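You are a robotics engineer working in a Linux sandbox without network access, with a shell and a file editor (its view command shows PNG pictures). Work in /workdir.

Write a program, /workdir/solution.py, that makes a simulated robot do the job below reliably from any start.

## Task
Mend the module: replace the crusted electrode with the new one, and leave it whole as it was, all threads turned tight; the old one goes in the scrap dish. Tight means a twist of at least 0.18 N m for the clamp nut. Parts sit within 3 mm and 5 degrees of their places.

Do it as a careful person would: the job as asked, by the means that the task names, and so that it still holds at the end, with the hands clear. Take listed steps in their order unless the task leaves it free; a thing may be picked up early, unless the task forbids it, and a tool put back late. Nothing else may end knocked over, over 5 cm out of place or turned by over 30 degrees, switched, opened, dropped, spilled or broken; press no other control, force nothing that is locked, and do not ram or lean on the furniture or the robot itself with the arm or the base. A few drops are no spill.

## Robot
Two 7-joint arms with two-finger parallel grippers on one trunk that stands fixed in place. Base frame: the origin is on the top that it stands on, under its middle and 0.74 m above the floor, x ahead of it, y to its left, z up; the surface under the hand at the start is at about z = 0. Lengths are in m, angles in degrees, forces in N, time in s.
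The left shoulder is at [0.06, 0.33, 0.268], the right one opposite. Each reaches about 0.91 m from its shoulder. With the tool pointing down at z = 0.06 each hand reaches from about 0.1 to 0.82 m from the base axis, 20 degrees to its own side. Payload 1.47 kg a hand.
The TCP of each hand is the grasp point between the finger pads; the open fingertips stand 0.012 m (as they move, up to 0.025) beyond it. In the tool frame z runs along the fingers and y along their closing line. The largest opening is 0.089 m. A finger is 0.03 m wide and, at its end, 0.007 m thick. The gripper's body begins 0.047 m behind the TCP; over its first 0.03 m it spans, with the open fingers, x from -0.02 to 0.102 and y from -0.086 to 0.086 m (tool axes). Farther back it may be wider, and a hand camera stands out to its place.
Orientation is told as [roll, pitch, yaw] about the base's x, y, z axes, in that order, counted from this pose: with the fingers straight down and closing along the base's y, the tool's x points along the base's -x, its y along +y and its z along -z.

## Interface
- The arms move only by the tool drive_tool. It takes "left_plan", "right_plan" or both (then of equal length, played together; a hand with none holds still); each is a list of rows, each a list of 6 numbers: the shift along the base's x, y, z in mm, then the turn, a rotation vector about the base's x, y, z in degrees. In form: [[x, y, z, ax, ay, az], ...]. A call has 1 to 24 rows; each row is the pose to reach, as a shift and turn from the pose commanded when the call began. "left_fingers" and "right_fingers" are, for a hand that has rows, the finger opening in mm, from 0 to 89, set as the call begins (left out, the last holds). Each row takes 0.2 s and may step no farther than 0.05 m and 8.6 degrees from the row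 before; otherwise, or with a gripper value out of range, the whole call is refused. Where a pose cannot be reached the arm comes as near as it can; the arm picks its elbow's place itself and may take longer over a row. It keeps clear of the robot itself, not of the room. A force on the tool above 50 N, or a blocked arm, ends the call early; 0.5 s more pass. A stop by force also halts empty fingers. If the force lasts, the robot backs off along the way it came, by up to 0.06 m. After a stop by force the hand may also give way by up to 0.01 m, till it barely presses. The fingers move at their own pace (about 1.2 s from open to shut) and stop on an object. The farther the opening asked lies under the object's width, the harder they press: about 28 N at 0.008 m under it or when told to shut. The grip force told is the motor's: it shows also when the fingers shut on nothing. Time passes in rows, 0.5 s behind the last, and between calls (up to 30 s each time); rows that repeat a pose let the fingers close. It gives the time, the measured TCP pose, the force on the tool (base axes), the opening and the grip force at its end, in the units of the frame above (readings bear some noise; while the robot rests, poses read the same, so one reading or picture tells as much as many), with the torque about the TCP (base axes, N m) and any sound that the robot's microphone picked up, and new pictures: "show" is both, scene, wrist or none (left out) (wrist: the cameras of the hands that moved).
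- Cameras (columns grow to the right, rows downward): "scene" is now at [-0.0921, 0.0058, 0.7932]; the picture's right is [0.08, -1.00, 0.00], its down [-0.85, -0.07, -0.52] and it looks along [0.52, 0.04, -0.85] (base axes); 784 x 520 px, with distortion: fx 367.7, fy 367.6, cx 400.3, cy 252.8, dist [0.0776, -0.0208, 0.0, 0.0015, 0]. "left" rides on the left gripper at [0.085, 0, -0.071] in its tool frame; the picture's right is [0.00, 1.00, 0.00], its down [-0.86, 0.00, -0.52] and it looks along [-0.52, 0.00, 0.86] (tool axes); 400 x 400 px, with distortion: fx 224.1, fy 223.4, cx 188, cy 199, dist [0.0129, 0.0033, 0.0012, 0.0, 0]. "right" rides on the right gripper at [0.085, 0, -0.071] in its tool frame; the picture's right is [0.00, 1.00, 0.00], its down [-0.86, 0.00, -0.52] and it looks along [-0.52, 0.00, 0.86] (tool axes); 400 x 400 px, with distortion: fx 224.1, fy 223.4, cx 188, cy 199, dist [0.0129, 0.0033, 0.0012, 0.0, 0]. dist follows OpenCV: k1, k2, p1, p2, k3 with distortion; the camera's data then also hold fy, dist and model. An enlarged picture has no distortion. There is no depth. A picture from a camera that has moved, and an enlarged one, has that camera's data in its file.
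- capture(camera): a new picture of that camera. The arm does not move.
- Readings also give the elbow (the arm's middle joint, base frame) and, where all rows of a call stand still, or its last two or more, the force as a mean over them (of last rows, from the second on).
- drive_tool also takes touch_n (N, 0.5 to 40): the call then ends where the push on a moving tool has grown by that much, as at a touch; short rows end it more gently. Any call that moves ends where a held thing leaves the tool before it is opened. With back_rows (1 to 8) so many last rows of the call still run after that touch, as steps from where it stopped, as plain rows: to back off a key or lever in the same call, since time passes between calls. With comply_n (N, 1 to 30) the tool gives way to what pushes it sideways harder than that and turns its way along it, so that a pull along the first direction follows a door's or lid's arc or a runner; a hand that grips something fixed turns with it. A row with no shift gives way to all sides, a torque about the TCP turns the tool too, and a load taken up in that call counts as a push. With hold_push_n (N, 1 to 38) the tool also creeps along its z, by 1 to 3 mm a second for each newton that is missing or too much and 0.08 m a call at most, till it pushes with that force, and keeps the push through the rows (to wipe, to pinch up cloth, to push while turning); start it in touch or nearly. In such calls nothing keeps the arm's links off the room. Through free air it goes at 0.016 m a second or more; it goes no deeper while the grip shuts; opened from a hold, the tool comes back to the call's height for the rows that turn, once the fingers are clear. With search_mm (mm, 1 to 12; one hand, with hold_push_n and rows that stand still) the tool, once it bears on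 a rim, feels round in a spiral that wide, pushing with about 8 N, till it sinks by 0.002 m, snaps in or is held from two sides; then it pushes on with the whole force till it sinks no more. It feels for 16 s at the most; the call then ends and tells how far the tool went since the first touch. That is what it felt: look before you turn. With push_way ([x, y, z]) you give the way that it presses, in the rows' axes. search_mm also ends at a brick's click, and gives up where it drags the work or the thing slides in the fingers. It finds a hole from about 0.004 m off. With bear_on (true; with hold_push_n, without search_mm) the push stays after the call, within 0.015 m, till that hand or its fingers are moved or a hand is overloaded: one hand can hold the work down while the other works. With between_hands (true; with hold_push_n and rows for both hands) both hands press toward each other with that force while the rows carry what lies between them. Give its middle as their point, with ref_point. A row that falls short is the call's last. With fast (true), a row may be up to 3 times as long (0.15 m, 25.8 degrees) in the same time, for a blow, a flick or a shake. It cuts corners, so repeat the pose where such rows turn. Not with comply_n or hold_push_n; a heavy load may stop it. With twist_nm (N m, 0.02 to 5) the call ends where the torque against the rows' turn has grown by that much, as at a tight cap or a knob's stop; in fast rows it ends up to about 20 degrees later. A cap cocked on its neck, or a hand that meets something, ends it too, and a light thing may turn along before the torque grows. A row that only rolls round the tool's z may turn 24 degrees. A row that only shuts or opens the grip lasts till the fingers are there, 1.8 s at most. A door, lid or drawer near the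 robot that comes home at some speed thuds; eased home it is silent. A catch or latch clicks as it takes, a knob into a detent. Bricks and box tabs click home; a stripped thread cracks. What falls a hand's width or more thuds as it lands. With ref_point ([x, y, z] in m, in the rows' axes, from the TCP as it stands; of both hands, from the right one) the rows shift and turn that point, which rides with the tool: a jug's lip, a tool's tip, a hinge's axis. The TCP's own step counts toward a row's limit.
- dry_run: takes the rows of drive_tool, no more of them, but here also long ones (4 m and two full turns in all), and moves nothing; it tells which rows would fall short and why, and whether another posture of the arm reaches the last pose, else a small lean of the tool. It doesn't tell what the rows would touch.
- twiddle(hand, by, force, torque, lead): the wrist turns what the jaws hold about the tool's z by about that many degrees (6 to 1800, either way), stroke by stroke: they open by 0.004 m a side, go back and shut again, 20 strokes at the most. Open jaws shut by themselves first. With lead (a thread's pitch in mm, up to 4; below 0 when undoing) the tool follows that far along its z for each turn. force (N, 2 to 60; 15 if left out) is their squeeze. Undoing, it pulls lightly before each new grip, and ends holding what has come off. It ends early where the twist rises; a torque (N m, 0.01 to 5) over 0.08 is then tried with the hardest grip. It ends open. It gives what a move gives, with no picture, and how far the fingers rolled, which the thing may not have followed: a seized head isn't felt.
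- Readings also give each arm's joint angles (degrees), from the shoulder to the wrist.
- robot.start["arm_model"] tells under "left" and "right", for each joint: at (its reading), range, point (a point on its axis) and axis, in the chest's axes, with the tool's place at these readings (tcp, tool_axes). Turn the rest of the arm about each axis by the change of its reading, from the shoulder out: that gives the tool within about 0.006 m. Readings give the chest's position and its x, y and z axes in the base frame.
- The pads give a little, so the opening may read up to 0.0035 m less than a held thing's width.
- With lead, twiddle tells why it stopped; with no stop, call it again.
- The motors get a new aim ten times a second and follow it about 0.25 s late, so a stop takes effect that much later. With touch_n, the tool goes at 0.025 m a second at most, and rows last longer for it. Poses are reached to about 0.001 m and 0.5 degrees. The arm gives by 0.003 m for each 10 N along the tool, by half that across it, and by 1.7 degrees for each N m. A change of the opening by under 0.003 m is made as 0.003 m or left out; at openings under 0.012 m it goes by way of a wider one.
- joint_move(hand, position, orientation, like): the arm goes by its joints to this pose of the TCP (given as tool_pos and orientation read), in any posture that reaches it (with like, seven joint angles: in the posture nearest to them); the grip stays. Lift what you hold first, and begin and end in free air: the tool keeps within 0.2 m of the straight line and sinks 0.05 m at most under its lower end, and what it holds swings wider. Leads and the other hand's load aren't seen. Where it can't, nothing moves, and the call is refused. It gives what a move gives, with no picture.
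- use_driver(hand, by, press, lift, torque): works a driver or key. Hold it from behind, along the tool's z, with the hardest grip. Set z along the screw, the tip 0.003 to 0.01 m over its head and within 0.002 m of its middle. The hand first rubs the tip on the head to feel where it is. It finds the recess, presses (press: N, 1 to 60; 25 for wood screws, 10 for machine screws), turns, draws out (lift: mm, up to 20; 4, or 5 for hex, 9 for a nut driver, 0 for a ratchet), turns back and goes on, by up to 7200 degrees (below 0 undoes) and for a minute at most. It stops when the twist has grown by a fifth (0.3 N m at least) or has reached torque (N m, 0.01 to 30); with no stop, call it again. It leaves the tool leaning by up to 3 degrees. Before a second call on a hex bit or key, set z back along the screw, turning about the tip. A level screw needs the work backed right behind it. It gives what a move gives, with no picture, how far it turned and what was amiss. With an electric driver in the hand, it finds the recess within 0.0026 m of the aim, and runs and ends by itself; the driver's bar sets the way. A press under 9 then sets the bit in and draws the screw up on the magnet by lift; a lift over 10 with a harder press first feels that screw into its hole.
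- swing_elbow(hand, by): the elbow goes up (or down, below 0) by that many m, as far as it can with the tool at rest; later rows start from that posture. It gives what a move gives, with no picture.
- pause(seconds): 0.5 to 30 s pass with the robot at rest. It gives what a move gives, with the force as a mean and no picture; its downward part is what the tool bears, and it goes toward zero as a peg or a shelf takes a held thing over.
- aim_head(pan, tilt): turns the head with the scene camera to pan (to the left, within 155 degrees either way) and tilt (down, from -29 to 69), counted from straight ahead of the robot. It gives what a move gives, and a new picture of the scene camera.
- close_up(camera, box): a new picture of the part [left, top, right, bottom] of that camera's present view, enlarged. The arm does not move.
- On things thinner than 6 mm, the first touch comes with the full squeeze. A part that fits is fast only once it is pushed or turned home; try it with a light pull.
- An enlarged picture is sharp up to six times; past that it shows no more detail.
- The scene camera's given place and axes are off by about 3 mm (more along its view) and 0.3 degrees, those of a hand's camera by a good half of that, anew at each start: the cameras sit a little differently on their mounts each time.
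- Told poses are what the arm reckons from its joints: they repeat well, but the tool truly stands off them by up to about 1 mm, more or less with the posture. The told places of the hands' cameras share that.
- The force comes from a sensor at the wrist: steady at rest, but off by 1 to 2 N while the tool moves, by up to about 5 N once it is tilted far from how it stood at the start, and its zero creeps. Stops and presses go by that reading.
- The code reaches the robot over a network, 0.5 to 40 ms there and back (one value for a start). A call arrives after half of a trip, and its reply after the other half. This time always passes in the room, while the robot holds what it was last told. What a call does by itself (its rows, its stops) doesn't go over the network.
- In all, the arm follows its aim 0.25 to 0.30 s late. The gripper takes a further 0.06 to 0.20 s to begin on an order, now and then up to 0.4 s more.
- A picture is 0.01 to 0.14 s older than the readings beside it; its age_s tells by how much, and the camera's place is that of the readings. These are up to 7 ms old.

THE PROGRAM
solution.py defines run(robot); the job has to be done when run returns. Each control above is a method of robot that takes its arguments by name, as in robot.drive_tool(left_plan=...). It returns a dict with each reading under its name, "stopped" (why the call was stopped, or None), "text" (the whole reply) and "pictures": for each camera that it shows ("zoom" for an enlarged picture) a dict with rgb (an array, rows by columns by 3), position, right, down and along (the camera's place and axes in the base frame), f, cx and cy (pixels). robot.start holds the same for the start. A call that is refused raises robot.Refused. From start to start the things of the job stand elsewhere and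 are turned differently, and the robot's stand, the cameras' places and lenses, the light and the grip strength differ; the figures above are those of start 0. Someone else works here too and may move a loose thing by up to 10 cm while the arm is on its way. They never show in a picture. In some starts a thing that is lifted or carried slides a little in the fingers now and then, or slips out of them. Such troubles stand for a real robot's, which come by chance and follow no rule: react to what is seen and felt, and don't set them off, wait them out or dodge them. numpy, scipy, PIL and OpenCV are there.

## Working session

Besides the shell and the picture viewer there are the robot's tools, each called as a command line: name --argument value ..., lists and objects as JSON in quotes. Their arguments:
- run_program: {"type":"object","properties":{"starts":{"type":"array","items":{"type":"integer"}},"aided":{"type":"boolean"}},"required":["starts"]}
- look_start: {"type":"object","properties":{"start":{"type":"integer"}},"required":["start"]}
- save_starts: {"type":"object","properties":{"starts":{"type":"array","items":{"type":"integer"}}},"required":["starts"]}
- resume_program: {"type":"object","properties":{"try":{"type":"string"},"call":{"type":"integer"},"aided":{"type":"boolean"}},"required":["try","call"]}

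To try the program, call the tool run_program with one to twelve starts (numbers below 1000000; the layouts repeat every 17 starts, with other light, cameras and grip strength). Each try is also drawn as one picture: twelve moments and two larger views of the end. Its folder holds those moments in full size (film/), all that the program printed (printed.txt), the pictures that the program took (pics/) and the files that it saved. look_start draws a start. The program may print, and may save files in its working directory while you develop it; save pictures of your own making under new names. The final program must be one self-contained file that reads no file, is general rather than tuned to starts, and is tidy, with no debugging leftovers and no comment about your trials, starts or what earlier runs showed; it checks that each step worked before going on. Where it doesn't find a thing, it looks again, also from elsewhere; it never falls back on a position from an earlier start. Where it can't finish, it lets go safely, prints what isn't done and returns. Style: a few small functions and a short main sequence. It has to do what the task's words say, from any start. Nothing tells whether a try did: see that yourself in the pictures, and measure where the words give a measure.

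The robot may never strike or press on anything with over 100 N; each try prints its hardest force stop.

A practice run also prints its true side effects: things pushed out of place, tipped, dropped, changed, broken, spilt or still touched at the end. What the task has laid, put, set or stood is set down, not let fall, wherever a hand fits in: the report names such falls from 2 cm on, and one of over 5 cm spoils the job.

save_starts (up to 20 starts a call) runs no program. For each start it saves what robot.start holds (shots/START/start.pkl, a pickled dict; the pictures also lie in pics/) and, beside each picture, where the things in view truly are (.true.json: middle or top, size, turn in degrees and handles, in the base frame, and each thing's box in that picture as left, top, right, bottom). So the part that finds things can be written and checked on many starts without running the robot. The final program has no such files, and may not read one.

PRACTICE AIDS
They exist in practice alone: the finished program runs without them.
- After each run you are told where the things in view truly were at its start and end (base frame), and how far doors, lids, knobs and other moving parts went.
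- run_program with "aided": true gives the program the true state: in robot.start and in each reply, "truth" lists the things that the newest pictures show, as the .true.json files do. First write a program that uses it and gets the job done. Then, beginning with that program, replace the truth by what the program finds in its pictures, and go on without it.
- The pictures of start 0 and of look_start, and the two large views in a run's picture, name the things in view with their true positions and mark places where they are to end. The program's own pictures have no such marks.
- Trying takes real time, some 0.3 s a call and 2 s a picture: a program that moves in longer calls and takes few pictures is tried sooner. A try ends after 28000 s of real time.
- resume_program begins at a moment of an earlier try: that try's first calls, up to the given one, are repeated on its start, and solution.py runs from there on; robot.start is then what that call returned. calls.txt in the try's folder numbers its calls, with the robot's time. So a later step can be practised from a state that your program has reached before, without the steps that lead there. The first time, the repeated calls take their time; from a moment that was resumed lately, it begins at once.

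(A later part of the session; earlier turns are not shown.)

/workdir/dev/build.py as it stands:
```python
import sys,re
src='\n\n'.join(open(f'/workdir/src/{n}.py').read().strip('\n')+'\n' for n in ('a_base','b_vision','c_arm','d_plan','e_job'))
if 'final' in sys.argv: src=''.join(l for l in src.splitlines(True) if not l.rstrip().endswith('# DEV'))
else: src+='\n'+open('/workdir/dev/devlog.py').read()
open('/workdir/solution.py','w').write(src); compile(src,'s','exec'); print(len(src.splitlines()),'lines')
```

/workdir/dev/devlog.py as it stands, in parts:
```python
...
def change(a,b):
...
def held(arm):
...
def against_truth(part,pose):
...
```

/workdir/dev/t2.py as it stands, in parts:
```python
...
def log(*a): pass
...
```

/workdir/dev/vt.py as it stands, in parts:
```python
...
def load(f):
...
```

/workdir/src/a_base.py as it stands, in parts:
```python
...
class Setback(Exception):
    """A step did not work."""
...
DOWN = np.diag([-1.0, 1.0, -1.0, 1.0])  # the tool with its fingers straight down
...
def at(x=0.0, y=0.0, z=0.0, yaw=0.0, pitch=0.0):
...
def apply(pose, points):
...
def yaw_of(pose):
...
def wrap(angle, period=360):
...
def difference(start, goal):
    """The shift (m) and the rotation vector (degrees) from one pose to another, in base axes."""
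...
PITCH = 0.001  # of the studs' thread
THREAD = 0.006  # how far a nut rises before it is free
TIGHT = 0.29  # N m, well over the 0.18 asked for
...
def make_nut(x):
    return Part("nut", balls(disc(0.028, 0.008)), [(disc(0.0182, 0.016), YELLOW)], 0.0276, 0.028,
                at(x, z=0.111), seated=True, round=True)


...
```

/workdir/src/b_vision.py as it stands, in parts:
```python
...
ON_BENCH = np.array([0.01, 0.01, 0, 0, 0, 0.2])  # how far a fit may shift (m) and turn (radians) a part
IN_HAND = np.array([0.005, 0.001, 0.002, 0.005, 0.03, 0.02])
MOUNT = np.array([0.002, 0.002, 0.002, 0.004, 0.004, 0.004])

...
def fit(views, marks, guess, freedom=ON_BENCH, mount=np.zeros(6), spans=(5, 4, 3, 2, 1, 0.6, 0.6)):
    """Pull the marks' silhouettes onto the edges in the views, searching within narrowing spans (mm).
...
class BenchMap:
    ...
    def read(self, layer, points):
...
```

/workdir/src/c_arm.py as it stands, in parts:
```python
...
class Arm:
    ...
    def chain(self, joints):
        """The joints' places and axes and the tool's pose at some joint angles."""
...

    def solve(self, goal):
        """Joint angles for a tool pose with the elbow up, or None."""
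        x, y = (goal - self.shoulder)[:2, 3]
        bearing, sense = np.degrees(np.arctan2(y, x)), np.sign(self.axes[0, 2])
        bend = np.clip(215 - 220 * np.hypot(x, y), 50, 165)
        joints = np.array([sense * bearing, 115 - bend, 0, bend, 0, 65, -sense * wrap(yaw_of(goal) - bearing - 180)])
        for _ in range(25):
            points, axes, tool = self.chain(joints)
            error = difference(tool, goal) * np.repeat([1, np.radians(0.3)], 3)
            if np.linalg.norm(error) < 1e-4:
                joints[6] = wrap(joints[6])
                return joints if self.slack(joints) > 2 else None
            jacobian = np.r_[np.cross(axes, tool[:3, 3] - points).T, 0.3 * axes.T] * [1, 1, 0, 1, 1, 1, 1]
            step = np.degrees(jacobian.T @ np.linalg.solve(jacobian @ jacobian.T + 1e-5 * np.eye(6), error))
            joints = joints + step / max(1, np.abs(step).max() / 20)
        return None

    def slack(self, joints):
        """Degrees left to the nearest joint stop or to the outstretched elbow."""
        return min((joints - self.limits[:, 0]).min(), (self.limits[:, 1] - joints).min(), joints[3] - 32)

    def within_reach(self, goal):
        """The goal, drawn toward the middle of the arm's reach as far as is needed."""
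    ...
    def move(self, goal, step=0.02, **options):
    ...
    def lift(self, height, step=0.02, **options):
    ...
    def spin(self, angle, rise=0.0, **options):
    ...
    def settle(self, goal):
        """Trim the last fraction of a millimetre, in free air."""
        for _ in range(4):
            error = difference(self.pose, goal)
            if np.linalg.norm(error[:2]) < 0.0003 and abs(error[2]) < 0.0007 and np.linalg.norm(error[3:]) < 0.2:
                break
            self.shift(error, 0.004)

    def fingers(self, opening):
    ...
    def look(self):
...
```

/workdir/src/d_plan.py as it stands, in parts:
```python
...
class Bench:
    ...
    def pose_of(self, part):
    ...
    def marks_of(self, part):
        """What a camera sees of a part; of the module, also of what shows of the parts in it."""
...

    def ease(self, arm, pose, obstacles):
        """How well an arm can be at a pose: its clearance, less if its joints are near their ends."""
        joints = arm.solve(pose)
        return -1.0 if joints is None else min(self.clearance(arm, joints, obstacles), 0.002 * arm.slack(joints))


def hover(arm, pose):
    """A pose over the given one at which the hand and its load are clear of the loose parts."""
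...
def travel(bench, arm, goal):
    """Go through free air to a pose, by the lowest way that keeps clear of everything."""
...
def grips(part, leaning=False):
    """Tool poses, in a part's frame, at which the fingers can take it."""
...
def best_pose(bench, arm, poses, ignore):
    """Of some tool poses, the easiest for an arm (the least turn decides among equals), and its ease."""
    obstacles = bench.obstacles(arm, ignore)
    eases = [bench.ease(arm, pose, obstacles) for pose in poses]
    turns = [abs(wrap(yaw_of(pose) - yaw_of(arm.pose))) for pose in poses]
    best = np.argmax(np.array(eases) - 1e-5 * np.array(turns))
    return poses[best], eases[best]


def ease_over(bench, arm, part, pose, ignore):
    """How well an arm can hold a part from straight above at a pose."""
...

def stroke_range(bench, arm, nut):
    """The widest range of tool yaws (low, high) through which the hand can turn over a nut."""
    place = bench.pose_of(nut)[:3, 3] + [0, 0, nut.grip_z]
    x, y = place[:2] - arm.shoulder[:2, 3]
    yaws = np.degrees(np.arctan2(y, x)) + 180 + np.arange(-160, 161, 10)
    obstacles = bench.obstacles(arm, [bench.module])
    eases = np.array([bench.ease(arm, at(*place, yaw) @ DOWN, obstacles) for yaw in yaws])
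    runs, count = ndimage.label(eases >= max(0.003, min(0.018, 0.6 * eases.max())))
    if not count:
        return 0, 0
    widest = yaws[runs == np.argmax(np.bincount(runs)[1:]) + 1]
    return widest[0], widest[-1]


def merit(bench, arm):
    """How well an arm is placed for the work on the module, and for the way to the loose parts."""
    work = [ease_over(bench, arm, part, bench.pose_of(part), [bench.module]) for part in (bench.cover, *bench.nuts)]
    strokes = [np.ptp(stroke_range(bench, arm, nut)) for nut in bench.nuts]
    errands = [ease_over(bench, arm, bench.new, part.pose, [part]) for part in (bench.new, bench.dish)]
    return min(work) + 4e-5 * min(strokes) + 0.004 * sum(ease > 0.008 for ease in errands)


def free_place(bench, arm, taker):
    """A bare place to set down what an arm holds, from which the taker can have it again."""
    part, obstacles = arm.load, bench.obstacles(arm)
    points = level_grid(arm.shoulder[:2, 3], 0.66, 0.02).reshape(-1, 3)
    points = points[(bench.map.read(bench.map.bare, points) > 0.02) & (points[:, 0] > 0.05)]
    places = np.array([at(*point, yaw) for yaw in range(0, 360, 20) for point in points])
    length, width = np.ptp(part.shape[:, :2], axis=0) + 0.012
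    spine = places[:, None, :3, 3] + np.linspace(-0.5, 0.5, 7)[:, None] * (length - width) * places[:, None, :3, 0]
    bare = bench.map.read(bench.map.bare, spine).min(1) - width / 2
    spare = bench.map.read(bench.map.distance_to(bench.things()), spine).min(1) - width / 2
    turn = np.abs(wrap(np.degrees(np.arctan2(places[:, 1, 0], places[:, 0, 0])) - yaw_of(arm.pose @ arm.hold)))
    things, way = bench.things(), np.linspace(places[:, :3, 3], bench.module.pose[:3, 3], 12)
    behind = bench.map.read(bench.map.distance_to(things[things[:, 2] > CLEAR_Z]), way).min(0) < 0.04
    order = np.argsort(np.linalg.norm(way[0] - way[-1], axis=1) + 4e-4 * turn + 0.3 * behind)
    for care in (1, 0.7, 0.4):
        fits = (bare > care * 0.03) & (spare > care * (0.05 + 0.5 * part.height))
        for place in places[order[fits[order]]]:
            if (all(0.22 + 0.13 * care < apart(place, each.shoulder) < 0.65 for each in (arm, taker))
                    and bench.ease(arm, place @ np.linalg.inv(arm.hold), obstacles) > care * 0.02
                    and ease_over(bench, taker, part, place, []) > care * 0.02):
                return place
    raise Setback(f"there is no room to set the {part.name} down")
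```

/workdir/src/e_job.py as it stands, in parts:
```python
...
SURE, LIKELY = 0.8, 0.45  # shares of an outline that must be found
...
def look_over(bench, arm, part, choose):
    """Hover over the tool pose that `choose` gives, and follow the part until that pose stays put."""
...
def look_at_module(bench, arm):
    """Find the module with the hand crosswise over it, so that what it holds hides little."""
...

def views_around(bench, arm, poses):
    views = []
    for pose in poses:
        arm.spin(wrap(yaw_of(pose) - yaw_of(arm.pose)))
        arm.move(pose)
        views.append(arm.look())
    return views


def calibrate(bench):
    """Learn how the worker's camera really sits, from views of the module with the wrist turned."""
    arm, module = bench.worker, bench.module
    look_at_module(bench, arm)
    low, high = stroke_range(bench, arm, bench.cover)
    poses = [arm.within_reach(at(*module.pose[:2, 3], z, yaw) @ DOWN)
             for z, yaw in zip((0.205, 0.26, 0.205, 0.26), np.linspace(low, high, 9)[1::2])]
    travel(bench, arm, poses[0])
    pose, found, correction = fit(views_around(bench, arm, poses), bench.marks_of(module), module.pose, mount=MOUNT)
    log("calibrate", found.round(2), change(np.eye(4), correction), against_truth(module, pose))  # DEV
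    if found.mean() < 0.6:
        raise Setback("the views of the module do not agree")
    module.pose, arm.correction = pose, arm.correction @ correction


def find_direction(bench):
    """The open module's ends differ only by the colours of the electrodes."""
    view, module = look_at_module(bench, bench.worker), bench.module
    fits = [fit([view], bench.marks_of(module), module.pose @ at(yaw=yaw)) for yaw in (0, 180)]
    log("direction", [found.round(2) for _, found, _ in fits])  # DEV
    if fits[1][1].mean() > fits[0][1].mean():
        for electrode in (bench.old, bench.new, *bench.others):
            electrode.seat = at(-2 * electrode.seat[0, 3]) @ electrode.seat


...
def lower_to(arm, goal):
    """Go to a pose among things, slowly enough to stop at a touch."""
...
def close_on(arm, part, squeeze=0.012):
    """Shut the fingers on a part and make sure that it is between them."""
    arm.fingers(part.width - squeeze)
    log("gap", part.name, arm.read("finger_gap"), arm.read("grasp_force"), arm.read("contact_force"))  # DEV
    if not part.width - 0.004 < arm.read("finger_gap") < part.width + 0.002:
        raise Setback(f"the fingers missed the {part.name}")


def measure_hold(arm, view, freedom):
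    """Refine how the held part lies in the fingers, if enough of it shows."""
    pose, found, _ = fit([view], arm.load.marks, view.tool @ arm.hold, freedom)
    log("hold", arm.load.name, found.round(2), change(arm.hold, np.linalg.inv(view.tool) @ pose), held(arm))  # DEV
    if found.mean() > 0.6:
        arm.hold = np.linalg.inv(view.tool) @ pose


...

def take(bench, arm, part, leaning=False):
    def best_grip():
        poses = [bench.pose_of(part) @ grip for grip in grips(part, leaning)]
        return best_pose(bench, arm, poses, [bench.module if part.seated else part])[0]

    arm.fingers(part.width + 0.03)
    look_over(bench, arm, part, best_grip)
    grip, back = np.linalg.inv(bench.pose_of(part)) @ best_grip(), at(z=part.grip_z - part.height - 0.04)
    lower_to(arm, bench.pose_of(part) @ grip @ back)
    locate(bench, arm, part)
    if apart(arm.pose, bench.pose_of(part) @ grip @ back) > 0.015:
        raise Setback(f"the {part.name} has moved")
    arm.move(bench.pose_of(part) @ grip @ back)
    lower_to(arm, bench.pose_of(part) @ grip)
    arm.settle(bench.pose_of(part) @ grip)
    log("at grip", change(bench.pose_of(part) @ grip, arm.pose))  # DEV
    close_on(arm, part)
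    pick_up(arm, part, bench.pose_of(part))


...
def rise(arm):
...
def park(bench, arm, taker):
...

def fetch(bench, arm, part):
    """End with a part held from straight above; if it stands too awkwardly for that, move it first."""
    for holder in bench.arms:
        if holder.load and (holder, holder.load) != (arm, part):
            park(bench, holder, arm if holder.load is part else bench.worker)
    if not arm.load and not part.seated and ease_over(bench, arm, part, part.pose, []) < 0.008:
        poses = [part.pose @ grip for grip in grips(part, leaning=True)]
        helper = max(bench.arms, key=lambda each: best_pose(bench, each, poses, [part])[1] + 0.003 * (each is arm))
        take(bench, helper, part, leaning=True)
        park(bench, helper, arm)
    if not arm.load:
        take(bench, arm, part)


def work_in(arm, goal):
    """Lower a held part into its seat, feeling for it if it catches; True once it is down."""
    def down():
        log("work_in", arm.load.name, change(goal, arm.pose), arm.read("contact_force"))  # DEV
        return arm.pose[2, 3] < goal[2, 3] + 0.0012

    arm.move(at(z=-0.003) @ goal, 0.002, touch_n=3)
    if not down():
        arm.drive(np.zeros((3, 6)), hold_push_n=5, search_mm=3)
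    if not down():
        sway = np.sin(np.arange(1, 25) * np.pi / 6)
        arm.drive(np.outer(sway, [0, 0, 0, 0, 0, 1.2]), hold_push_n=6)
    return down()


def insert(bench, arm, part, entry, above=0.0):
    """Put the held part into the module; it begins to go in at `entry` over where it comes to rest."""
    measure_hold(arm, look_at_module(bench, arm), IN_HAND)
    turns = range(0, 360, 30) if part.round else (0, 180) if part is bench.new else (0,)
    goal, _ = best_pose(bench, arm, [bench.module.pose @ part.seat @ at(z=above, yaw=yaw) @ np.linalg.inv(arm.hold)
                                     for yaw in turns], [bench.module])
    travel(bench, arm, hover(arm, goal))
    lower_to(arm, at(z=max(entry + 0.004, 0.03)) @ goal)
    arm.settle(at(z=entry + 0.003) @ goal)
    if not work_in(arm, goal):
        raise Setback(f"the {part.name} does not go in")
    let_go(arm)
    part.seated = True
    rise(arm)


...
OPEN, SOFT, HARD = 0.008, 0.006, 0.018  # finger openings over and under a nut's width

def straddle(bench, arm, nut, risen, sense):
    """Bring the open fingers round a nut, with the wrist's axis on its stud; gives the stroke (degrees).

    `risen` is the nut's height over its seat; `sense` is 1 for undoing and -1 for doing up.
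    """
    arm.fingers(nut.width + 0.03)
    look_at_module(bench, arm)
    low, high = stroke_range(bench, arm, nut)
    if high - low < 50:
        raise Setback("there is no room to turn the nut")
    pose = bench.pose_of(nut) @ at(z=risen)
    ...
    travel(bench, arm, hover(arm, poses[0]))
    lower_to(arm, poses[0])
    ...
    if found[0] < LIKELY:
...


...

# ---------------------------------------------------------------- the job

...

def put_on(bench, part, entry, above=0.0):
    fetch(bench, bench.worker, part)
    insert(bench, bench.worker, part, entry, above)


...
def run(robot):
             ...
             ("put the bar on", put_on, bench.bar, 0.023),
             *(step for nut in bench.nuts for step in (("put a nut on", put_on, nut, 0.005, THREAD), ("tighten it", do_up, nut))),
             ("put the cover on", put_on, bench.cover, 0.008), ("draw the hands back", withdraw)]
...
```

```bash
cd /workdir; python3 - <<'E'
s=open('/workdir/src/c_arm.py').read()
a=s.index("    def solve(self, goal):"); b=s.index("    def slack(")
s=s[:a]+'''    def solve(self, goal, start=None):
        """Joint angles for a tool pose, or None: with the elbow up, or as rows lead there from a posture."""
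        x, y = (goal - self.shoulder)[:2, 3]
        bearing, sense = np.degrees(np.arctan2(y, x)), np.sign(self.axes[0, 2])
        bend, roll = np.clip(215 - 220 * np.hypot(x, y), 50, 165), wrap(yaw_of(goal) - bearing - 180)
        joints = np.array([sense * bearing, 115 - bend, 0, bend, 0, 65, -sense * roll]) if start is None else start
        for _ in range(25):
            points, axes, tool = self.chain(joints)
            error = difference(tool, goal) * np.repeat([1, np.radians(0.3)], 3)
            if np.linalg.norm(error) < 1e-4:
                return joints if self.slack(joints) > 2 else None
            jacobian = np.r_[np.cross(axes, tool[:3, 3] - points).T, 0.3 * axes.T]
            jacobian[:, 2] *= start is not None
            step = np.degrees(jacobian.T @ np.linalg.solve(jacobian @ jacobian.T + 1e-5 * np.eye(6), error))
            joints = joints + step / max(1, np.abs(step).max() / 20)
        return None

'''+s[b:]
s=s.replace('''            error = difference(self.pose, goal)
            if np.linalg.norm(error[:2]) < 0.0003''','''            error = difference(self.pose, goal)
            log("   settle", change(goal, self.pose))  # DEV
            if np.linalg.norm(error[:2]) < 0.0003''')
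open('/workdir/src/c_arm.py','w').write(s)

s=open('/workdir/src/d_plan.py').read()
s=s.replace('''    def ease(self, arm, pose, obstacles):
        """How well an arm can be at a pose: its clearance, less if its joints are near their ends."""
        joints = arm.solve(pose)
''','''    def ease(self, arm, joints, obstacles):
        """How good a posture is: its clearance, less if the joints are near their ends."""
''')
s=s.replace("eases = [bench.ease(arm, pose, obstacles) for pose in poses]","eases = [bench.ease(arm, arm.solve(pose), obstacles) for pose in poses]")
s=s.replace("bench.ease(arm, place @ np.linalg.inv(arm.hold), obstacles)","bench.ease(arm, arm.solve(place @ np.linalg.inv(arm.hold)), obstacles)")
a=s.index("def stroke_range("); b=s.index("def merit(")
s=s[:a]+'''def stroke_range(bench, arm, part):
    """Tool yaws (low, middle, high) through which the hand can turn over a part; it sets out from the middle."""
    place, obstacles = bench.pose_of(part)[:3, 3] + [0, 0, part.grip_z], bench.obstacles(arm, [bench.module])

    def farthest(middle, step, least):
        joints, reached = None, middle
        for yaw in middle + step * np.arange(14):
            joints = arm.solve(at(*place, yaw) @ DOWN, joints)
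            if bench.ease(arm, joints, obstacles) < least:
                break
            reached = yaw
        return reached

    x, y = place[:2] - arm.shoulder[:2, 3]
    for least in (0.018, 0.01, 0.003):
        ranges = [(farthest(middle, -10, least), middle, farthest(middle, 10, least))
                  for middle in np.degrees(np.arctan2(y, x)) + 180 + np.array([0, 50, -50, 100, -100])]
        widest = max(ranges, key=lambda yaws: round(yaws[2] - yaws[0]))
        if widest[2] - widest[0] > 100:
            break
    return widest


'''+s[b:]
s=s.replace("4e-5 * min(strokes)","5e-5 * min(strokes)")
open('/workdir/src/d_plan.py','w').write(s)

s=open('/workdir/src/e_job.py').read()
a=s.index("def views_around("); b=s.index("def find_direction(")
s=s[:a]+'''def calibrate(bench):
    """Learn how the worker's camera really sits, from views of the module with the wrist turned."""
    arm, module, views = bench.worker, bench.module, []
    look_at_module(bench, arm)
    low, _, high = stroke_range(bench, arm, bench.cover)
    for z, yaw in zip((0.205, 0.26, 0.205, 0.26), np.linspace(low, high, 4)):
        travel(bench, arm, arm.within_reach(at(*module.pose[:2, 3], z, yaw) @ DOWN))
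        views.append(arm.look())
    pose, found, correction = fit(views, bench.marks_of(module), module.pose, mount=MOUNT)
    log("calibrate", found.round(2), change(np.eye(4), correction), against_truth(module, pose))  # DEV
    if found.mean() < 0.6:
        raise Setback("the views of the module do not agree")
    module.pose, arm.correction = pose, arm.correction @ correction


'''+s[b:]
a=s.index("def measure_hold("); b=s.index("def take(")
s=s[:a]+'''def seen_hold(arm, view):
    """How the held part lies in the fingers in a view, if it is still upright, and the share of it found."""
    pose, found, _ = fit([view], arm.load.marks, view.tool @ arm.hold)
    log("hold", arm.load.name, found.round(2), change(arm.hold, np.linalg.inv(view.tool) @ pose), held(arm))  # DEV
    return np.linalg.inv(view.tool) @ pose, found.mean()


def pick_up(arm, part, pose):
    """With the fingers shut on a part that stands at a pose: note how it lies in them, and draw it up."""
    part.pose, part.seated = pose, False
    x, _, z = (np.linalg.inv(arm.pose) @ pose)[:3, 3]
    yaw = yaw_of(arm.pose) + (0 if part.round else 90 * round((yaw_of(pose) - yaw_of(arm.pose)) / 90))
    arm.load, arm.hold = part, np.linalg.inv(arm.pose) @ at(*apply(arm.pose, [x, 0, z]), yaw)
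    hold, share = seen_hold(arm, arm.look())
    if share > LIKELY:
        arm.hold = hold
    rise(arm)


'''+s[b:]
a=s.index("def fetch("); b=s.index("def work_in(")
s=s[:a]+'''def fetch(bench, arm, part):
    """Take a part afresh, from straight above; if it stands too awkwardly for that, move it first."""
    for holder in bench.arms:
        if holder.load:
            park(bench, holder, arm)
    if not part.seated and ease_over(bench, arm, part, part.pose, []) < 0.008:
        poses = [part.pose @ grip for grip in grips(part, leaning=True)]
        helper = max(bench.arms, key=lambda each: best_pose(bench, each, poses, [part])[1] + 0.003 * (each is arm))
        take(bench, helper, part, leaning=True)
        park(bench, helper, arm)
    take(bench, arm, part)


'''+s[b:]
s=s.replace('''def insert(bench, arm, part, entry, above=0.0):''','''def insert(bench, arm, part, entry):''')
s=s.replace('''    measure_hold(arm, look_at_module(bench, arm), IN_HAND)
''','''    hold, share = seen_hold(arm, look_at_module(bench, arm))
    if share > LIKELY and np.linalg.norm((hold - arm.hold)[:3, 3]) > 0.0012:
        raise Setback(f"the {part.name} has slid in the fingers")
''')
s=s.replace("part.seat @ at(z=above, yaw=yaw) @","part.seat @ at(yaw=yaw) @")
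s=s.replace("def put_on(bench, part, entry, above=0.0):","def put_on(bench, part, entry):").replace("insert(bench, bench.worker, part, entry, above)","insert(bench, bench.worker, part, entry)").replace("put_on, nut, 0.005, THREAD)","put_on, nut, 0.005)")
a=s.index("def straddle("); b=s.index("# ---------------------------------------------------------------- the job")
s=s[:a]+'''def straddle(bench, arm, nut, sense):
    """Bring the open fingers round a nut, the wrist's axis on its stud, ready to turn it.

    `sense` is 1 for undoing and -1 for doing up. Gives the yaw at which a stroke begins, and its angle.
    """
    arm.fingers(nut.width + 0.03)
    look_at_module(bench, arm)
    yaws = stroke_range(bench, arm, nut)[::sense]
    if np.ptp(yaws) < 50:
        raise Setback("there is no room to turn the nut")
    pose = bench.pose_of(nut)
    above = at(*pose[:2, 3], pose[2, 3] + 0.05, yaws[1]) @ DOWN
    travel(bench, arm, hover(arm, above))
    lower_to(arm, above)
    views = [arm.look()]
    arm.spin(yaws[0] - yaws[1])
    seen, found, _ = fit(views + [arm.look()], nut.marks, pose, ON_BENCH + [0, 0, 0.003, 0, 0, 0])
    log("straddle", np.round(yaws), found.round(2), change(pose, seen))  # DEV
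    if found[0] < LIKELY:
        raise Setback("the nut is not on its stud")
    bench.module.pose = at(*(seen - pose)[:2, 3]) @ bench.module.pose
    nut.seat[2, 3] = np.clip(seen[2, 3], NUT_DOWN, NUT_FREE)
    arm.fingers(nut.width + OPEN)
    lower_to(arm, stroke_start(bench, nut, yaws[0]))
    arm.settle(stroke_start(bench, nut, yaws[0]))
    return yaws[0], yaws[2] - yaws[0]


def stroke_start(bench, nut, yaw):
    return at(*bench.pose_of(nut)[:3, 3], yaw) @ grips(nut)[0]


def turn_nut(bench, arm, nut, stroke, squeeze, **options):
    """Grip a nut and turn it through a stroke, following its thread; gives the angle if it stopped early."""
    close_on(arm, nut, squeeze)
    height = np.clip(nut.seat[2, 3] + PITCH * stroke / 360, NUT_DOWN, NUT_FREE)
    stopped = arm.spin(stroke, 0 if "hold_push_n" in options else height - nut.seat[2, 3], **options)
    nut.seat[2, 3] = height
    log("stroke", change(stroke_start(bench, nut, yaw_of(arm.pose)), arm.pose), "%.1f" % (1000 * (height - NUT_DOWN)), arm.read("contact_force"), twist(arm), stopped and stopped[:40])  # DEV
    return stopped


def wind_back(bench, arm, nut, yaw, stroke):
    """Let go of a nut and return to the beginning of the stroke; gives the angle that it took."""
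    turned = stroke / 2 + wrap(yaw_of(arm.pose) - yaw - stroke / 2)
    arm.fingers(nut.width + OPEN)
    arm.spin(-turned)
    if np.linalg.norm(difference(arm.pose, stroke_start(bench, nut, yaw))[:3]) > 0.0009:
        arm.settle(stroke_start(bench, nut, yaw))
    return turned


def unscrew(bench, arm, nut):
    """Turn a nut off its stud, stroke by stroke, and lift it."""
    yaw, stroke = straddle(bench, arm, nut, 1)
    for count in range(int(3600 / stroke)):
        at_top = nut.seat[2, 3] >= NUT_FREE
        turn_nut(bench, arm, nut, stroke, HARD if at_top or not count else SOFT)
        if at_top:
            start = arm.pose
            if not arm.lift(0.004, 0.001, touch_n=2.5):
                return pick_up(arm, nut, arm.pose @ np.linalg.inv(grips(nut)[0]))
            log("tug", count, arm.read("contact_force"))  # DEV
            arm.move(start)
        wind_back(bench, arm, nut, yaw, stroke)
    raise Setback("the nut does not come off")


def twist(arm):
    return arm.read("wrist_torque")[2]


def run_down(bench, arm, nut):
    """Turn a nut that sits on the start of its thread down to the bar."""
    yaw, stroke = straddle(bench, arm, nut, -1)
    turned, expected = 0, 360 * (nut.seat[2, 3] - NUT_DOWN) / PITCH
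    while turned < expected + 1100:
        stopped = turn_nut(bench, arm, nut, stroke, SOFT, twist_nm=0.1, **({"hold_push_n": 3} if turned < 300 else {}))
        turned -= wind_back(bench, arm, nut, yaw, stroke)
        if stopped and turned > expected - 700:
            log("down", turned, expected)  # DEV
            nut.seat[2, 3] = NUT_DOWN
            return
        if stopped:
            break
    raise Setback("the nut does not run down its thread")


def tighten(arm, nut):
    """Turn a nut that is down, a little at a time, until it is tight."""
    rest = twist(arm)
    close_on(arm, nut, HARD)
    for _ in range(25):
        arm.spin(-2)
        if twist(arm) - rest > TIGHT:
            log("tight", _, twist(arm), rest, arm.read("contact_force"))  # DEV
            arm.fingers(nut.width + OPEN)
            return rise(arm)
    raise Setback("the nut does not get tight")


'''+s[b:]
s=s.replace('''    fetch(bench, arm, part)
    look_over(bench, arm, bench.dish''','''    if not arm.load:
        fetch(bench, arm, part)
    look_over(bench, arm, bench.dish''')
s=s.replace('''    log("gap", part.name, arm.read("finger_gap"), arm.read("grasp_force"), arm.read("contact_force"))  # DEV''','''    part.round or log("gap", part.name, arm.read("finger_gap"), arm.read("grasp_force"), arm.read("contact_force"))  # DEV''')
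open('/workdir/src/e_job.py','w').write(s)
s=open('/workdir/src/a_base.py').read()
s=s.replace("THREAD = 0.006  # how far a nut rises before it is free","NUT_DOWN, NUT_FREE = 0.111, 0.117  # a nut's height on the bar, and at the start of the thread")
s=s.replace("at(x, z=0.111), seated","at(x, z=NUT_DOWN), seated")
open('/workdir/src/a_base.py','w').write(s)
s=open('/workdir/src/b_vision.py').read()
s=s.replace("IN_HAND = np.array([0.005, 0.001, 0.002, 0.005, 0.03, 0.02])\n","")
open('/workdir/src/b_vision.py','w').write(s)
E
python3 dev/build.py; python3 dev/t2.py
```

```text
1139 lines
16 left  merit 0.051 0.043 strokes [260, 260] new 0.014 dish [0.03, -1.0] 1.0s
15 left  merit 0.051 -1.000 strokes [260, 260] new 0.030 dish [0.03, 0.003] 1.3s
14 left  merit 0.047 -0.996 strokes [260, 260] new -1.000 dish [0.03, 0.03] lean left -1.000 0 lean right 0.030 50 1.6s
13 left  merit 0.047 0.047 strokes [260, 260] new -1.000 dish [0.028, 0.03] lean left 0.030 35 lean right -1.000 0 1.6s
12 right merit -0.030 0.032 strokes [260, 249] new 0.030 dish [0.009, 0.03] 1.3s
11 left  merit 0.047 0.047 strokes [260, 260] new -1.000 dish [0.03, -1.0] lean left 0.030 35 lean right 0.030 0 1.4s
10 right merit 0.042 0.043 strokes [260, 260] new -1.000 dish [-1.0, 0.03] lean left 0.030 50 lean right 0.020 50 1.2s
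 9 left  merit 0.045 0.027 strokes [260, 260] new -1.000 dish [0.03, 0.008] lean left 0.005 35 lean right 0.008 20 1.3s
 8 right merit 0.041 0.044 strokes [260, 260] new -1.000 dish [0.03, 0.03] lean left 0.030 20 lean right 0.030 20 1.6s
 7 left  merit 0.051 0.047 strokes [260, 260] new 0.030 dish [0.023, 0.03] 1.1s
 6 left  merit 0.051 -0.003 strokes [260, 260] new 0.026 dish [0.03, 0.029] 0.9s
 5 left  merit 0.051 -0.996 strokes [260, 260] new 0.011 dish [0.013, 0.03] 1.2s
 4 left  merit 0.044 0.041 strokes [260, 210] new -1.000 dish [0.03, -1.0] lean left 0.030 35 lean right 0.030 35 1.3s
 3 right merit 0.030 0.047 strokes [260, 260] new -1.000 dish [0.03, 0.03] lean left 0.030 20 lean right 0.007 35 1.5s
 2 left  merit 0.038 -0.996 strokes [260, 260] new 0.001 dish [0.021, 0.03] lean left 0.024 50 lean right -1.000 0 1.7s
 1 right merit -0.996 0.051 strokes [260, 260] new 0.023 dish [0.03, 0.03] 1.2s
 0 left  merit 0.051 0.047 strokes [260, 260] new 0.025 dish [0.03, 0.03] 1.1s
```

```bash
cd /workdir; sed -i 's/return min(work) + 5e-5/return min(*work, 0.02) + 5e-5/' src/d_plan.py; python3 dev/build.py; python3 dev/t2.py | cut -c1-30 | tr '\n' ';'
```

```text
1139 lines
16 left  merit 0.041 0.033 str;15 left  merit 0.041 -1.000 st;14 left  merit 0.037 -0.996 st;13 left  merit 0.037 0.037 str;12 right merit -0.030 0.032 st;11 left  merit 0.037 0.037 str;10 left  merit 0.035 0.033 str; 9 left  merit 0.037 0.027 str; 8 left  merit 0.041 0.037 str; 7 left  merit 0.041 0.037 str; 6 left  merit 0.041 -0.003 st; 5 left  merit 0.041 -0.996 st; 4 left  merit 0.035 0.031 str; 3 right merit 0.030 0.037 str; 2 left  merit 0.037 -0.996 st; 1 right merit -0.996 0.041 st; 0 left  merit 0.041 0.037 str;
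```

run_program --starts '[0,1,2,4,9,10,12,14]' --aided true

```text
start 0: the program ran to its end; ended at 900 s after 514 calls; force stops 0; side effects: none; picture: runs/019_start0/film.png
truly, at the start (base frame, m): electrode module middle [0.478, -0.039, 0.061], turned 167.0 degrees; sodium electrode middle [0.533, -0.051, 0.076], turned 167.0 degrees; new electrode middle [0.732, 0.093, 0.023], turned -27.0 degrees; chloride electrode middle [0.478, -0.039, 0.076], turned 167.0 degrees; calcium electrode middle [0.451, -0.033, 0.076], turned 167.0 degrees; reference electrode middle [0.424, -0.027, 0.076], turned 167.0 degrees; clamp bar middle [0.478, -0.039, 0.105], turned 167.0 degrees; clamp nut middle [0.564, -0.058, 0.119], turned 167.0 degrees; clamp nut middle [0.392, -0.02, 0.119], turned 167.0 degrees; electrode cover middle [0.478, -0.039, 0.1], turned 167.0 degrees; crusted electrode middle [0.506, -0.045, 0.076], turned 167.0 degrees; dish top [0.226, -0.074, 0.004], turned 142.0 degrees; module leaflet middle [0.558, -0.283, 0.133], turned -166.0 degrees; scrap dish middle [0.226, -0.074, 0.013], turned 142.0 degrees
truly, at the end (base frame, m): electrode module middle [0.478, -0.039, 0.061], turned 167.0 degrees; sodium electrode middle [0.533, -0.051, 0.076], turned 167.0 degrees; new electrode middle [0.506, -0.046, 0.076], turned 167.0 degrees; chloride electrode middle [0.478, -0.039, 0.076], turned 167.0 degrees; calcium electrode middle [0.451, -0.033, 0.076], turned 167.0 degrees; reference electrode middle [0.423, -0.027, 0.076], turned 167.0 degrees; clamp bar middle [0.477, -0.039, 0.105], turned 167.0 degrees; clamp nut middle [0.564, -0.058, 0.119], turned -99.0 degrees; clamp nut middle [0.392, -0.02, 0.119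], turned 90.0 degrees; electrode cover middle [0.478, -0.039, 0.101], turned 168.0 degrees; crusted electrode middle [0.226, -0.074, 0.027], turned -172.0 degrees; dish top [0.226, -0.074, 0.004], turned 142.0 degrees; module leaflet middle [0.558, -0.283, 0.133], turned -166.0 degrees
 828.8 SETBACK the cover does not go in

start 1: the program ran to its end; ended at 71 s after 48 calls; force stops 0; side effects: em cover is still touched; picture: runs/019_start1/film.png
truly, at the start (base frame, m): electrode module middle [0.6, -0.156, 0.061], turned 110.0 degrees; sodium electrode middle [0.62, -0.208, 0.076], turned 110.0 degrees; new electrode middle [0.608, -0.347, 0.023], turned 44.0 degrees; chloride electrode middle [0.6, -0.156, 0.076], turned 110.0 degrees; calcium electrode middle [0.591, -0.129, 0.076], turned 110.0 degrees; reference electrode middle [0.581, -0.103, 0.076], turned 110.0 degrees; clamp bar middle [0.6, -0.156, 0.105], turned 110.0 degrees; clamp nut middle [0.631, -0.238, 0.119], turned 110.0 degrees; clamp nut middle [0.57, -0.073, 0.119], turned 110.0 degrees; electrode cover middle [0.6, -0.156, 0.1], turned 110.0 degrees; crusted electrode middle [0.61, -0.182, 0.076], turned 110.0 degrees; dish top [0.556, 0.083, 0.004], turned -12.0 degrees; module leaflet middle [0.416, -0.205, 0.133], turned 92.0 degrees; scrap dish middle [0.556, 0.083, 0.013], turned -12.0 degrees
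truly, at the end (base frame, m): electrode module middle [0.6, -0.156, 0.061], turned 110.0 degrees; sodium electrode middle [0.619, -0.208, 0.076], turned 110.0 degrees; new electrode middle [0.608, -0.347, 0.023], turned 44.0 degrees; chloride electrode middle [0.6, -0.156, 0.076], turned 110.0 degrees; calcium electrode middle [0.59, -0.13, 0.076], turned 110.0 degrees; reference electrode middle [0.581, -0.103, 0.076], turned 110.0 degrees; clamp bar middle [0.6, -0.156, 0.105], turned 110.0 degrees; clamp nut middle [0.631, -0.238, 0.119], turned 110.0 degrees; clamp nut middle [0.57, -0.073, 0.119], turned 110.0 degrees; electrode cover middle [0.6, -0.156, 0.351], turned 110.0 degrees; crusted electrode middle [0.61, -0.182, 0.076], turned 110.0 degrees; dish top [0.556, 0.083, 0.004], turned -12.0 degrees; module leaflet middle [0.416, -0.205, 0.133], turned 92.0 degrees
  57.3 SETBACK joint_move was refused: it found no way there; nothing moved
  60.6 SETBACK joint_move was refused: it found no way there; nothing moved
  64.0 SETBACK joint_move was refused: it found no way there; nothing moved
  67.4 SETBACK joint_move was refused: it found no way there; nothing moved
Stopped because joint_move was refused: it found no way there; nothing moved. Not done: take the cover off, take a nut off, take a nut off, take the bar off, find the crusted electrode, scrap the crusted electrode, fit the new electrode, put the bar on, put a nut on, tighten it, put a nut on, tighten it, put the cover on, draw the hands back

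start 2: the program ran to its end; ended at 1013 s after 565 calls; force stops 0; side effects: em cover is still touched; picture: runs/019_start2/film.png
truly, at the start (base frame, m): electrode module middle [0.342, 0.414, 0.061], turned 166.0 degrees; sodium electrode middle [0.396, 0.4, 0.076], turned 166.0 degrees; new electrode middle [0.518, 0.438, 0.023], turned -36.0 degrees; chloride electrode middle [0.342, 0.414, 0.076], turned 166.0 degrees; calcium electrode middle [0.314, 0.421, 0.076], turned 166.0 degrees; reference electrode middle [0.287, 0.427, 0.076], turned 166.0 degrees; clamp bar middle [0.342, 0.414, 0.105], turned 166.0 degrees; clamp nut middle [0.427, 0.392, 0.119], turned 166.0 degrees; clamp nut middle [0.256, 0.435, 0.119], turned 166.0 degrees; electrode cover middle [0.342, 0.414, 0.1], turned 166.0 degrees; crusted electrode middle [0.369, 0.407, 0.076], turned 166.0 degrees; dish top [0.259, 0.161, 0.004], turned -178.0 degrees; module leaflet middle [0.521, 0.004, 0.133], turned -138.0 degrees; scrap dish middle [0.259, 0.161, 0.013], turned -178.0 degrees
truly, at the end (base frame, m): electrode module middle [0.341, 0.414, 0.061], turned 166.0 degrees; sodium electrode middle [0.396, 0.4, 0.076], turned 166.0 degrees; new electrode middle [0.368, 0.406, 0.076], turned -14.0 degrees; chloride electrode middle [0.341, 0.413, 0.076], turned 166.0 degrees; calcium electrode middle [0.314, 0.42, 0.076], turned 166.0 degrees; reference electrode middle [0.287, 0.427, 0.076], turned 166.0 degrees; clamp bar middle [0.341, 0.414, 0.105], turned 166.0 degrees; clamp nut middle [0.427, 0.392, 0.119], turned -92.0 degrees; clamp nut middle [0.256, 0.435, 0.119], turned -26.0 degrees; electrode cover middle [0.341, 0.413, 0.23], turned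 166.0 degrees; crusted electrode middle [0.27, 0.161, 0.027], turned -178.0 degrees; dish top [0.26, 0.16, 0.004], turned -178.0 degrees; scrap dish middle [0.26, 0.16, 0.013], turned -178.0 degrees
 811.2 SETBACK the cover does not go in
 873.5 SETBACK the cover does not go in
 948.3 SETBACK the cover does not go in
1009.2 SETBACK the cover does not go in
Stopped because the cover does not go in. Not done: put the cover on, draw the hands back

start 4: the program ran to its end; ended at 396 s after 241 calls; force stops 0; side effects: none; picture: runs/019_start4/film.png
truly, at the start (base frame, m): electrode module middle [0.209, 0.074, 0.061], turned -142.0 degrees; sodium electrode middle [0.253, 0.108, 0.076], turned -142.0 degrees; new electrode middle [0.189, 0.37, 0.023], turned -36.0 degrees; chloride electrode middle [0.209, 0.074, 0.076], turned -142.0 degrees; calcium electrode middle [0.187, 0.057, 0.076], turned -142.0 degrees; reference electrode middle [0.164, 0.04, 0.076], turned -142.0 degrees; clamp bar middle [0.209, 0.074, 0.105], turned -142.0 degrees; clamp nut middle [0.279, 0.128, 0.119], turned -142.0 degrees; clamp nut middle [0.139, 0.02, 0.119], turned -142.0 degrees; electrode cover middle [0.209, 0.074, 0.1], turned -142.0 degrees; crusted electrode middle [0.231, 0.091, 0.076], turned -142.0 degrees; dish top [0.202, -0.192, 0.004], turned -83.0 degrees; module leaflet middle [0.497, 0.09, 0.133], turned -82.0 degrees; scrap dish middle [0.202, -0.192, 0.013], turned -83.0 degrees
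truly, at the end (base frame, m): electrode module middle [0.209, 0.074, 0.061], turned -142.0 degrees; sodium electrode middle [0.253, 0.109, 0.076], turned -142.0 degrees; new electrode middle [0.189, 0.37, 0.023], turned -36.0 degrees; chloride electrode middle [0.209, 0.074, 0.076], turned -142.0 degrees; calcium electrode middle [0.186, 0.057, 0.076], turned -142.0 degrees; reference electrode middle [0.164, 0.04, 0.076], turned -142.0 degrees; clamp bar middle [0.441, 0.611, 0.006], turned -140.0 degrees; clamp nut middle [0.3, -0.03, 0.008], turned -83.0 degrees; clamp nut middle [0.32, -0.129, 0.008], turned -134.0 degrees; electrode cover middle [0.348, 0.717, 0.028], turned 179.0 degrees; crusted electrode middle [0.201, -0.179, 0.027], turned -128.0 degrees; dish top [0.202, -0.192, 0.004], turned -83.0 degrees; black electrode plate middle [0.29, -0.427, 0.038], turned -90.0 degrees; module leaflet middle [0.498, 0.091, 0.133], turned -82.0 degrees
  59.0 SETBACK the cover slipped out of the fingers
 382.6 SETBACK joint_move was refused: it found no way there; nothing moved
 386.1 SETBACK joint_move was refused: it found no way there; nothing moved
 390.0 SETBACK joint_move was refused: it found no way there; nothing moved
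 394.0 SETBACK joint_move was refused: it found no way there; nothing moved
Stopped because joint_move was refused: it found no way there; nothing moved. Not done: fit the new electrode, put the bar on, put a nut on, tighten it, put a nut on, tighten it, put the cover on, draw the hands back

start 9: the program ran to its end; ended at 1023 s after 592 calls; force stops 0; side effects: none; picture: runs/019_start9/film.png
truly, at the start (base frame, m): electrode module middle [0.279, 0.176, 0.061], turned -102.0 degrees; sodium electrode middle [0.291, 0.23, 0.076], turned -102.0 degrees; chloride electrode middle [0.279, 0.176, 0.076], turned -102.0 degrees; calcium electrode middle [0.274, 0.148, 0.076], turned -102.0 degrees; reference electrode middle [0.268, 0.121, 0.076], turned -102.0 degrees; clamp bar middle [0.279, 0.176, 0.105], turned -102.0 degrees; clamp nut middle [0.298, 0.262, 0.119], turned -102.0 degrees; clamp nut middle [0.261, 0.09, 0.119], turned -102.0 degrees; electrode cover middle [0.279, 0.176, 0.1], turned -102.0 degrees; crusted electrode middle [0.285, 0.203, 0.076], turned -102.0 degrees; dish top [0.226, -0.174, 0.004], turned -119.0 degrees; module leaflet middle [0.515, 0.025, 0.133], turned -97.0 degrees
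truly, at the end (base frame, m): electrode module middle [0.274, 0.181, 0.061], turned -102.0 degrees; sodium electrode middle [0.286, 0.235, 0.076], turned -102.0 degrees; new electrode middle [0.279, 0.208, 0.076], turned -102.0 degrees; chloride electrode middle [0.274, 0.18, 0.076], turned -102.0 degrees; calcium electrode middle [0.268, 0.153, 0.076], turned -102.0 degrees; reference electrode middle [0.262, 0.126, 0.076], turned -102.0 degrees; clamp bar middle [0.274, 0.181, 0.105], turned -102.0 degrees; clamp nut middle [0.255, 0.095, 0.119], turned -179.0 degrees; clamp nut middle [0.292, 0.267, 0.119], turned 139.0 degrees; electrode cover middle [0.273, 0.181, 0.101], turned -102.0 degrees; crusted electrode middle [0.228, -0.173, 0.027], turned -120.0 degrees; dish top [0.227, -0.175, 0.004], turned -120.0 degrees
 381.6 SETBACK joint_move was refused: it found no way there; nothing moved
 525.4 SETBACK the nut has moved
 953.0 SETBACK the cover does not go in

start 10: the program ran to its end; ended at 408 s after 235 calls; force stops 0; side effects: none; picture: runs/019_start10/film.png
truly, at the start (base frame, m): electrode module middle [0.237, 0.072, 0.061], turned -127.0 degrees; sodium electrode middle [0.27, 0.117, 0.076], turned -127.0 degrees; new electrode middle [0.01, -0.149, 0.023], turned 4.0 degrees; chloride electrode middle [0.237, 0.072, 0.076], turned -127.0 degrees; calcium electrode middle [0.22, 0.049, 0.076], turned -127.0 degrees; reference electrode middle [0.204, 0.027, 0.076], turned -127.0 degrees; clamp bar middle [0.237, 0.072, 0.105], turned -127.0 degrees; clamp nut middle [0.29, 0.142, 0.119], turned -127.0 degrees; clamp nut middle [0.185, 0.001, 0.119], turned -127.0 degrees; electrode cover middle [0.237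, 0.072, 0.1], turned -127.0 degrees; crusted electrode middle [0.254, 0.094, 0.076], turned -127.0 degrees; dish top [0.221, -0.215, 0.004], turned -85.0 degrees; module leaflet middle [0.512, -0.109, 0.133], turned -93.0 degrees; scrap dish middle [0.221, -0.215, 0.013], turned -85.0 degrees
truly, at the end (base frame, m): electrode module middle [0.237, 0.072, 0.061], turned -127.0 degrees; sodium electrode middle [0.27, 0.117, 0.076], turned -127.0 degrees; new electrode middle [0.01, -0.149, 0.023], turned 4.0 degrees; chloride electrode middle [0.237, 0.072, 0.076], turned -127.0 degrees; calcium electrode middle [0.22, 0.049, 0.076], turned -127.0 degrees; reference electrode middle [0.203, 0.027, 0.076], turned -127.0 degrees; clamp bar middle [0.462, 0.41, 0.006], turned -180.0 degrees; clamp nut middle [0.341, -0.051, 0.008], turned -73.0 degrees; clamp nut middle [0.121, -0.111, 0.008], turned -6.0 degrees; electrode cover middle [0.441, 0.269, 0.055], turned 160.0 degrees; crusted electrode middle [0.221, -0.203, 0.027], turned -129.0 degrees; dish top [0.222, -0.216, 0.004], turned -85.0 degrees; scrap dish middle [0.222, -0.216, 0.013], turned -85.0 degrees; module leaflet middle [0.512, -0.109, 0.133], turned -93.0 degrees
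 396.0 SETBACK joint_move was refused: it found no way there; nothing moved
 399.3 SETBACK joint_move was refused: it found no way there; nothing moved
 402.7 SETBACK joint_move was refused: it found no way there; nothing moved
 405.9 SETBACK joint_move was refused: it found no way there; nothing moved
Stopped because joint_move was refused: it found no way there; nothing moved. Not done: fit the new electrode, put the bar on, put a nut on, tighten it, put a nut on, tighten it, put the cover on, draw the hands back

start 12: the program ran to its end; ended at 523 s after 310 calls; force stops 0; side effects: none; picture: runs/019_start12/film.png
truly, at the start (base frame, m): electrode module middle [0.171, -0.092, 0.061], turned -88.0 degrees; sodium electrode middle [0.169, -0.036, 0.076], turned -88.0 degrees; new electrode middle [0.182, 0.113, 0.023], turned 97.0 degrees; chloride electrode middle [0.171, -0.092, 0.076], turned -88.0 degrees; calcium electrode middle [0.172, -0.12, 0.076], turned -88.0 degrees; reference electrode middle [0.173, -0.148, 0.076], turned -88.0 degrees; clamp bar middle [0.171, -0.092, 0.105], turned -88.0 degrees; clamp nut middle [0.168, -0.004, 0.119], turned -88.0 degrees; clamp nut middle [0.174, -0.18, 0.119], turned -88.0 degrees; electrode cover middle [0.171, -0.092, 0.1], turned -88.0 degrees; crusted electrode middle [0.17, -0.064, 0.076], turned -88.0 degrees; dish top [0.289, -0.304, 0.004], turned 137.0 degrees; module leaflet middle [0.548, -0.325, 0.133], turned -70.0 degrees; black electrode plate middle [0.34, -0.777, 0.038], turned -90.0 degrees; scrap dish middle [0.289, -0.304, 0.013], turned 137.0 degrees; red electrode plate middle [0.34, -0.819, 0.038], turned -90.0 degrees
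truly, at the end (base frame, m): electrode module middle [0.171, -0.093, 0.061], turned -88.0 degrees; sodium electrode middle [0.169, -0.037, 0.076], turned -88.0 degrees; new electrode middle [0.169, -0.065, 0.076], turned -88.0 degrees; chloride electrode middle [0.17, -0.093, 0.076], turned -88.0 degrees; calcium electrode middle [0.171, -0.121, 0.076], turned -88.0 degrees; reference electrode middle [0.172, -0.149, 0.076], turned -88.0 degrees; clamp bar middle [0.171, -0.093, 0.105], turned -88.0 degrees; clamp nut middle [0.311, 0.213, 0.008], turned 98.0 degrees; clamp nut middle [0.5, 0.051, 0.008], turned -170.0 degrees; electrode cover middle [0.36, 0.07, 0.055], turned -80.0 degrees; crusted electrode middle [0.298, -0.312, 0.027], turned -88.0 degrees; dish top [0.29, -0.304, 0.004], turned 137.0 degrees; module leaflet middle [0.548, -0.325, 0.133], turned -70.0 degrees; scrap dish middle [0.29, -0.304, 0.013], turned 137.0 degrees
 508.6 SETBACK the nut has moved
 513.1 SETBACK joint_move was refused: it found no way there; nothing moved
 516.8 SETBACK joint_move was refused: it found no way there; nothing moved
 520.7 SETBACK joint_move was refused: it found no way there; nothing moved
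Stopped because joint_move was refused: it found no way there; nothing moved. Not done: put a nut on, tighten it, put a nut on, tighten it, put the cover on, draw the hands back

start 14: the program ran to its end; ended at 1139 s after 683 calls; force stops 0; side effects: em cover is still touched; picture: runs/019_start14/film.png
truly, at the start (base frame, m): electrode module middle [0.475, 0.149, 0.061], turned -156.0 degrees; sodium electrode middle [0.526, 0.172, 0.076], turned -156.0 degrees; new electrode middle [0.849, -0.05, 0.023], turned -171.0 degrees; chloride electrode middle [0.475, 0.149, 0.076], turned -156.0 degrees; calcium electrode middle [0.45, 0.137, 0.076], turned -156.0 degrees; reference electrode middle [0.424, 0.126, 0.076], turned -156.0 degrees; clamp bar middle [0.475, 0.149, 0.105], turned -156.0 degrees; clamp nut middle [0.555, 0.185, 0.119], turned -156.0 degrees; clamp nut middle [0.395, 0.113, 0.119], turned -156.0 degrees; electrode cover middle [0.475, 0.149, 0.1], turned -156.0 degrees; crusted electrode middle [0.501, 0.16, 0.076], turned -156.0 degrees; dish top [0.161, 0.047, 0.004], turned 174.0 degrees; module leaflet middle [0.445, -0.264, 0.133], turned -162.0 degrees; scrap dish middle [0.161, 0.047, 0.013], turned 174.0 degrees
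truly, at the end (base frame, m): electrode module middle [0.473, 0.15, 0.061], turned -157.0 degrees; sodium electrode middle [0.524, 0.172, 0.076], turned -157.0 degrees; new electrode middle [0.499, 0.161, 0.076], turned 23.0 degrees; chloride electrode middle [0.473, 0.15, 0.076], turned -157.0 degrees; calcium electrode middle [0.447, 0.139, 0.076], turned -157.0 degrees; reference electrode middle [0.421, 0.128, 0.076], turned -157.0 degrees; clamp bar middle [0.473, 0.15, 0.105], turned -156.0 degrees; clamp nut middle [0.554, 0.185, 0.119], turned 9.0 degrees; clamp nut middle [0.392, 0.115, 0.119], turned -160.0 degrees; electrode cover middle [0.472, 0.149, 0.223], turned -155.0 degrees; crusted electrode middle [0.16, 0.047, 0.027], turned -141.0 degrees; dish top [0.161, 0.047, 0.004], turned 174.0 degrees; module leaflet middle [0.445, -0.264, 0.133], turned -162.0 degrees; scrap dish middle [0.161, 0.047, 0.013], turned 174.0 degrees
 456.3 SETBACK the new electrode has slid in the fingers
 932.7 SETBACK the cover does not go in
1003.1 SETBACK the cover does not go in
1071.8 SETBACK the cover does not go in
1134.3 SETBACK the cover does not go in
Stopped because the cover does not go in. Not done: put the cover on, draw the hands back
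```

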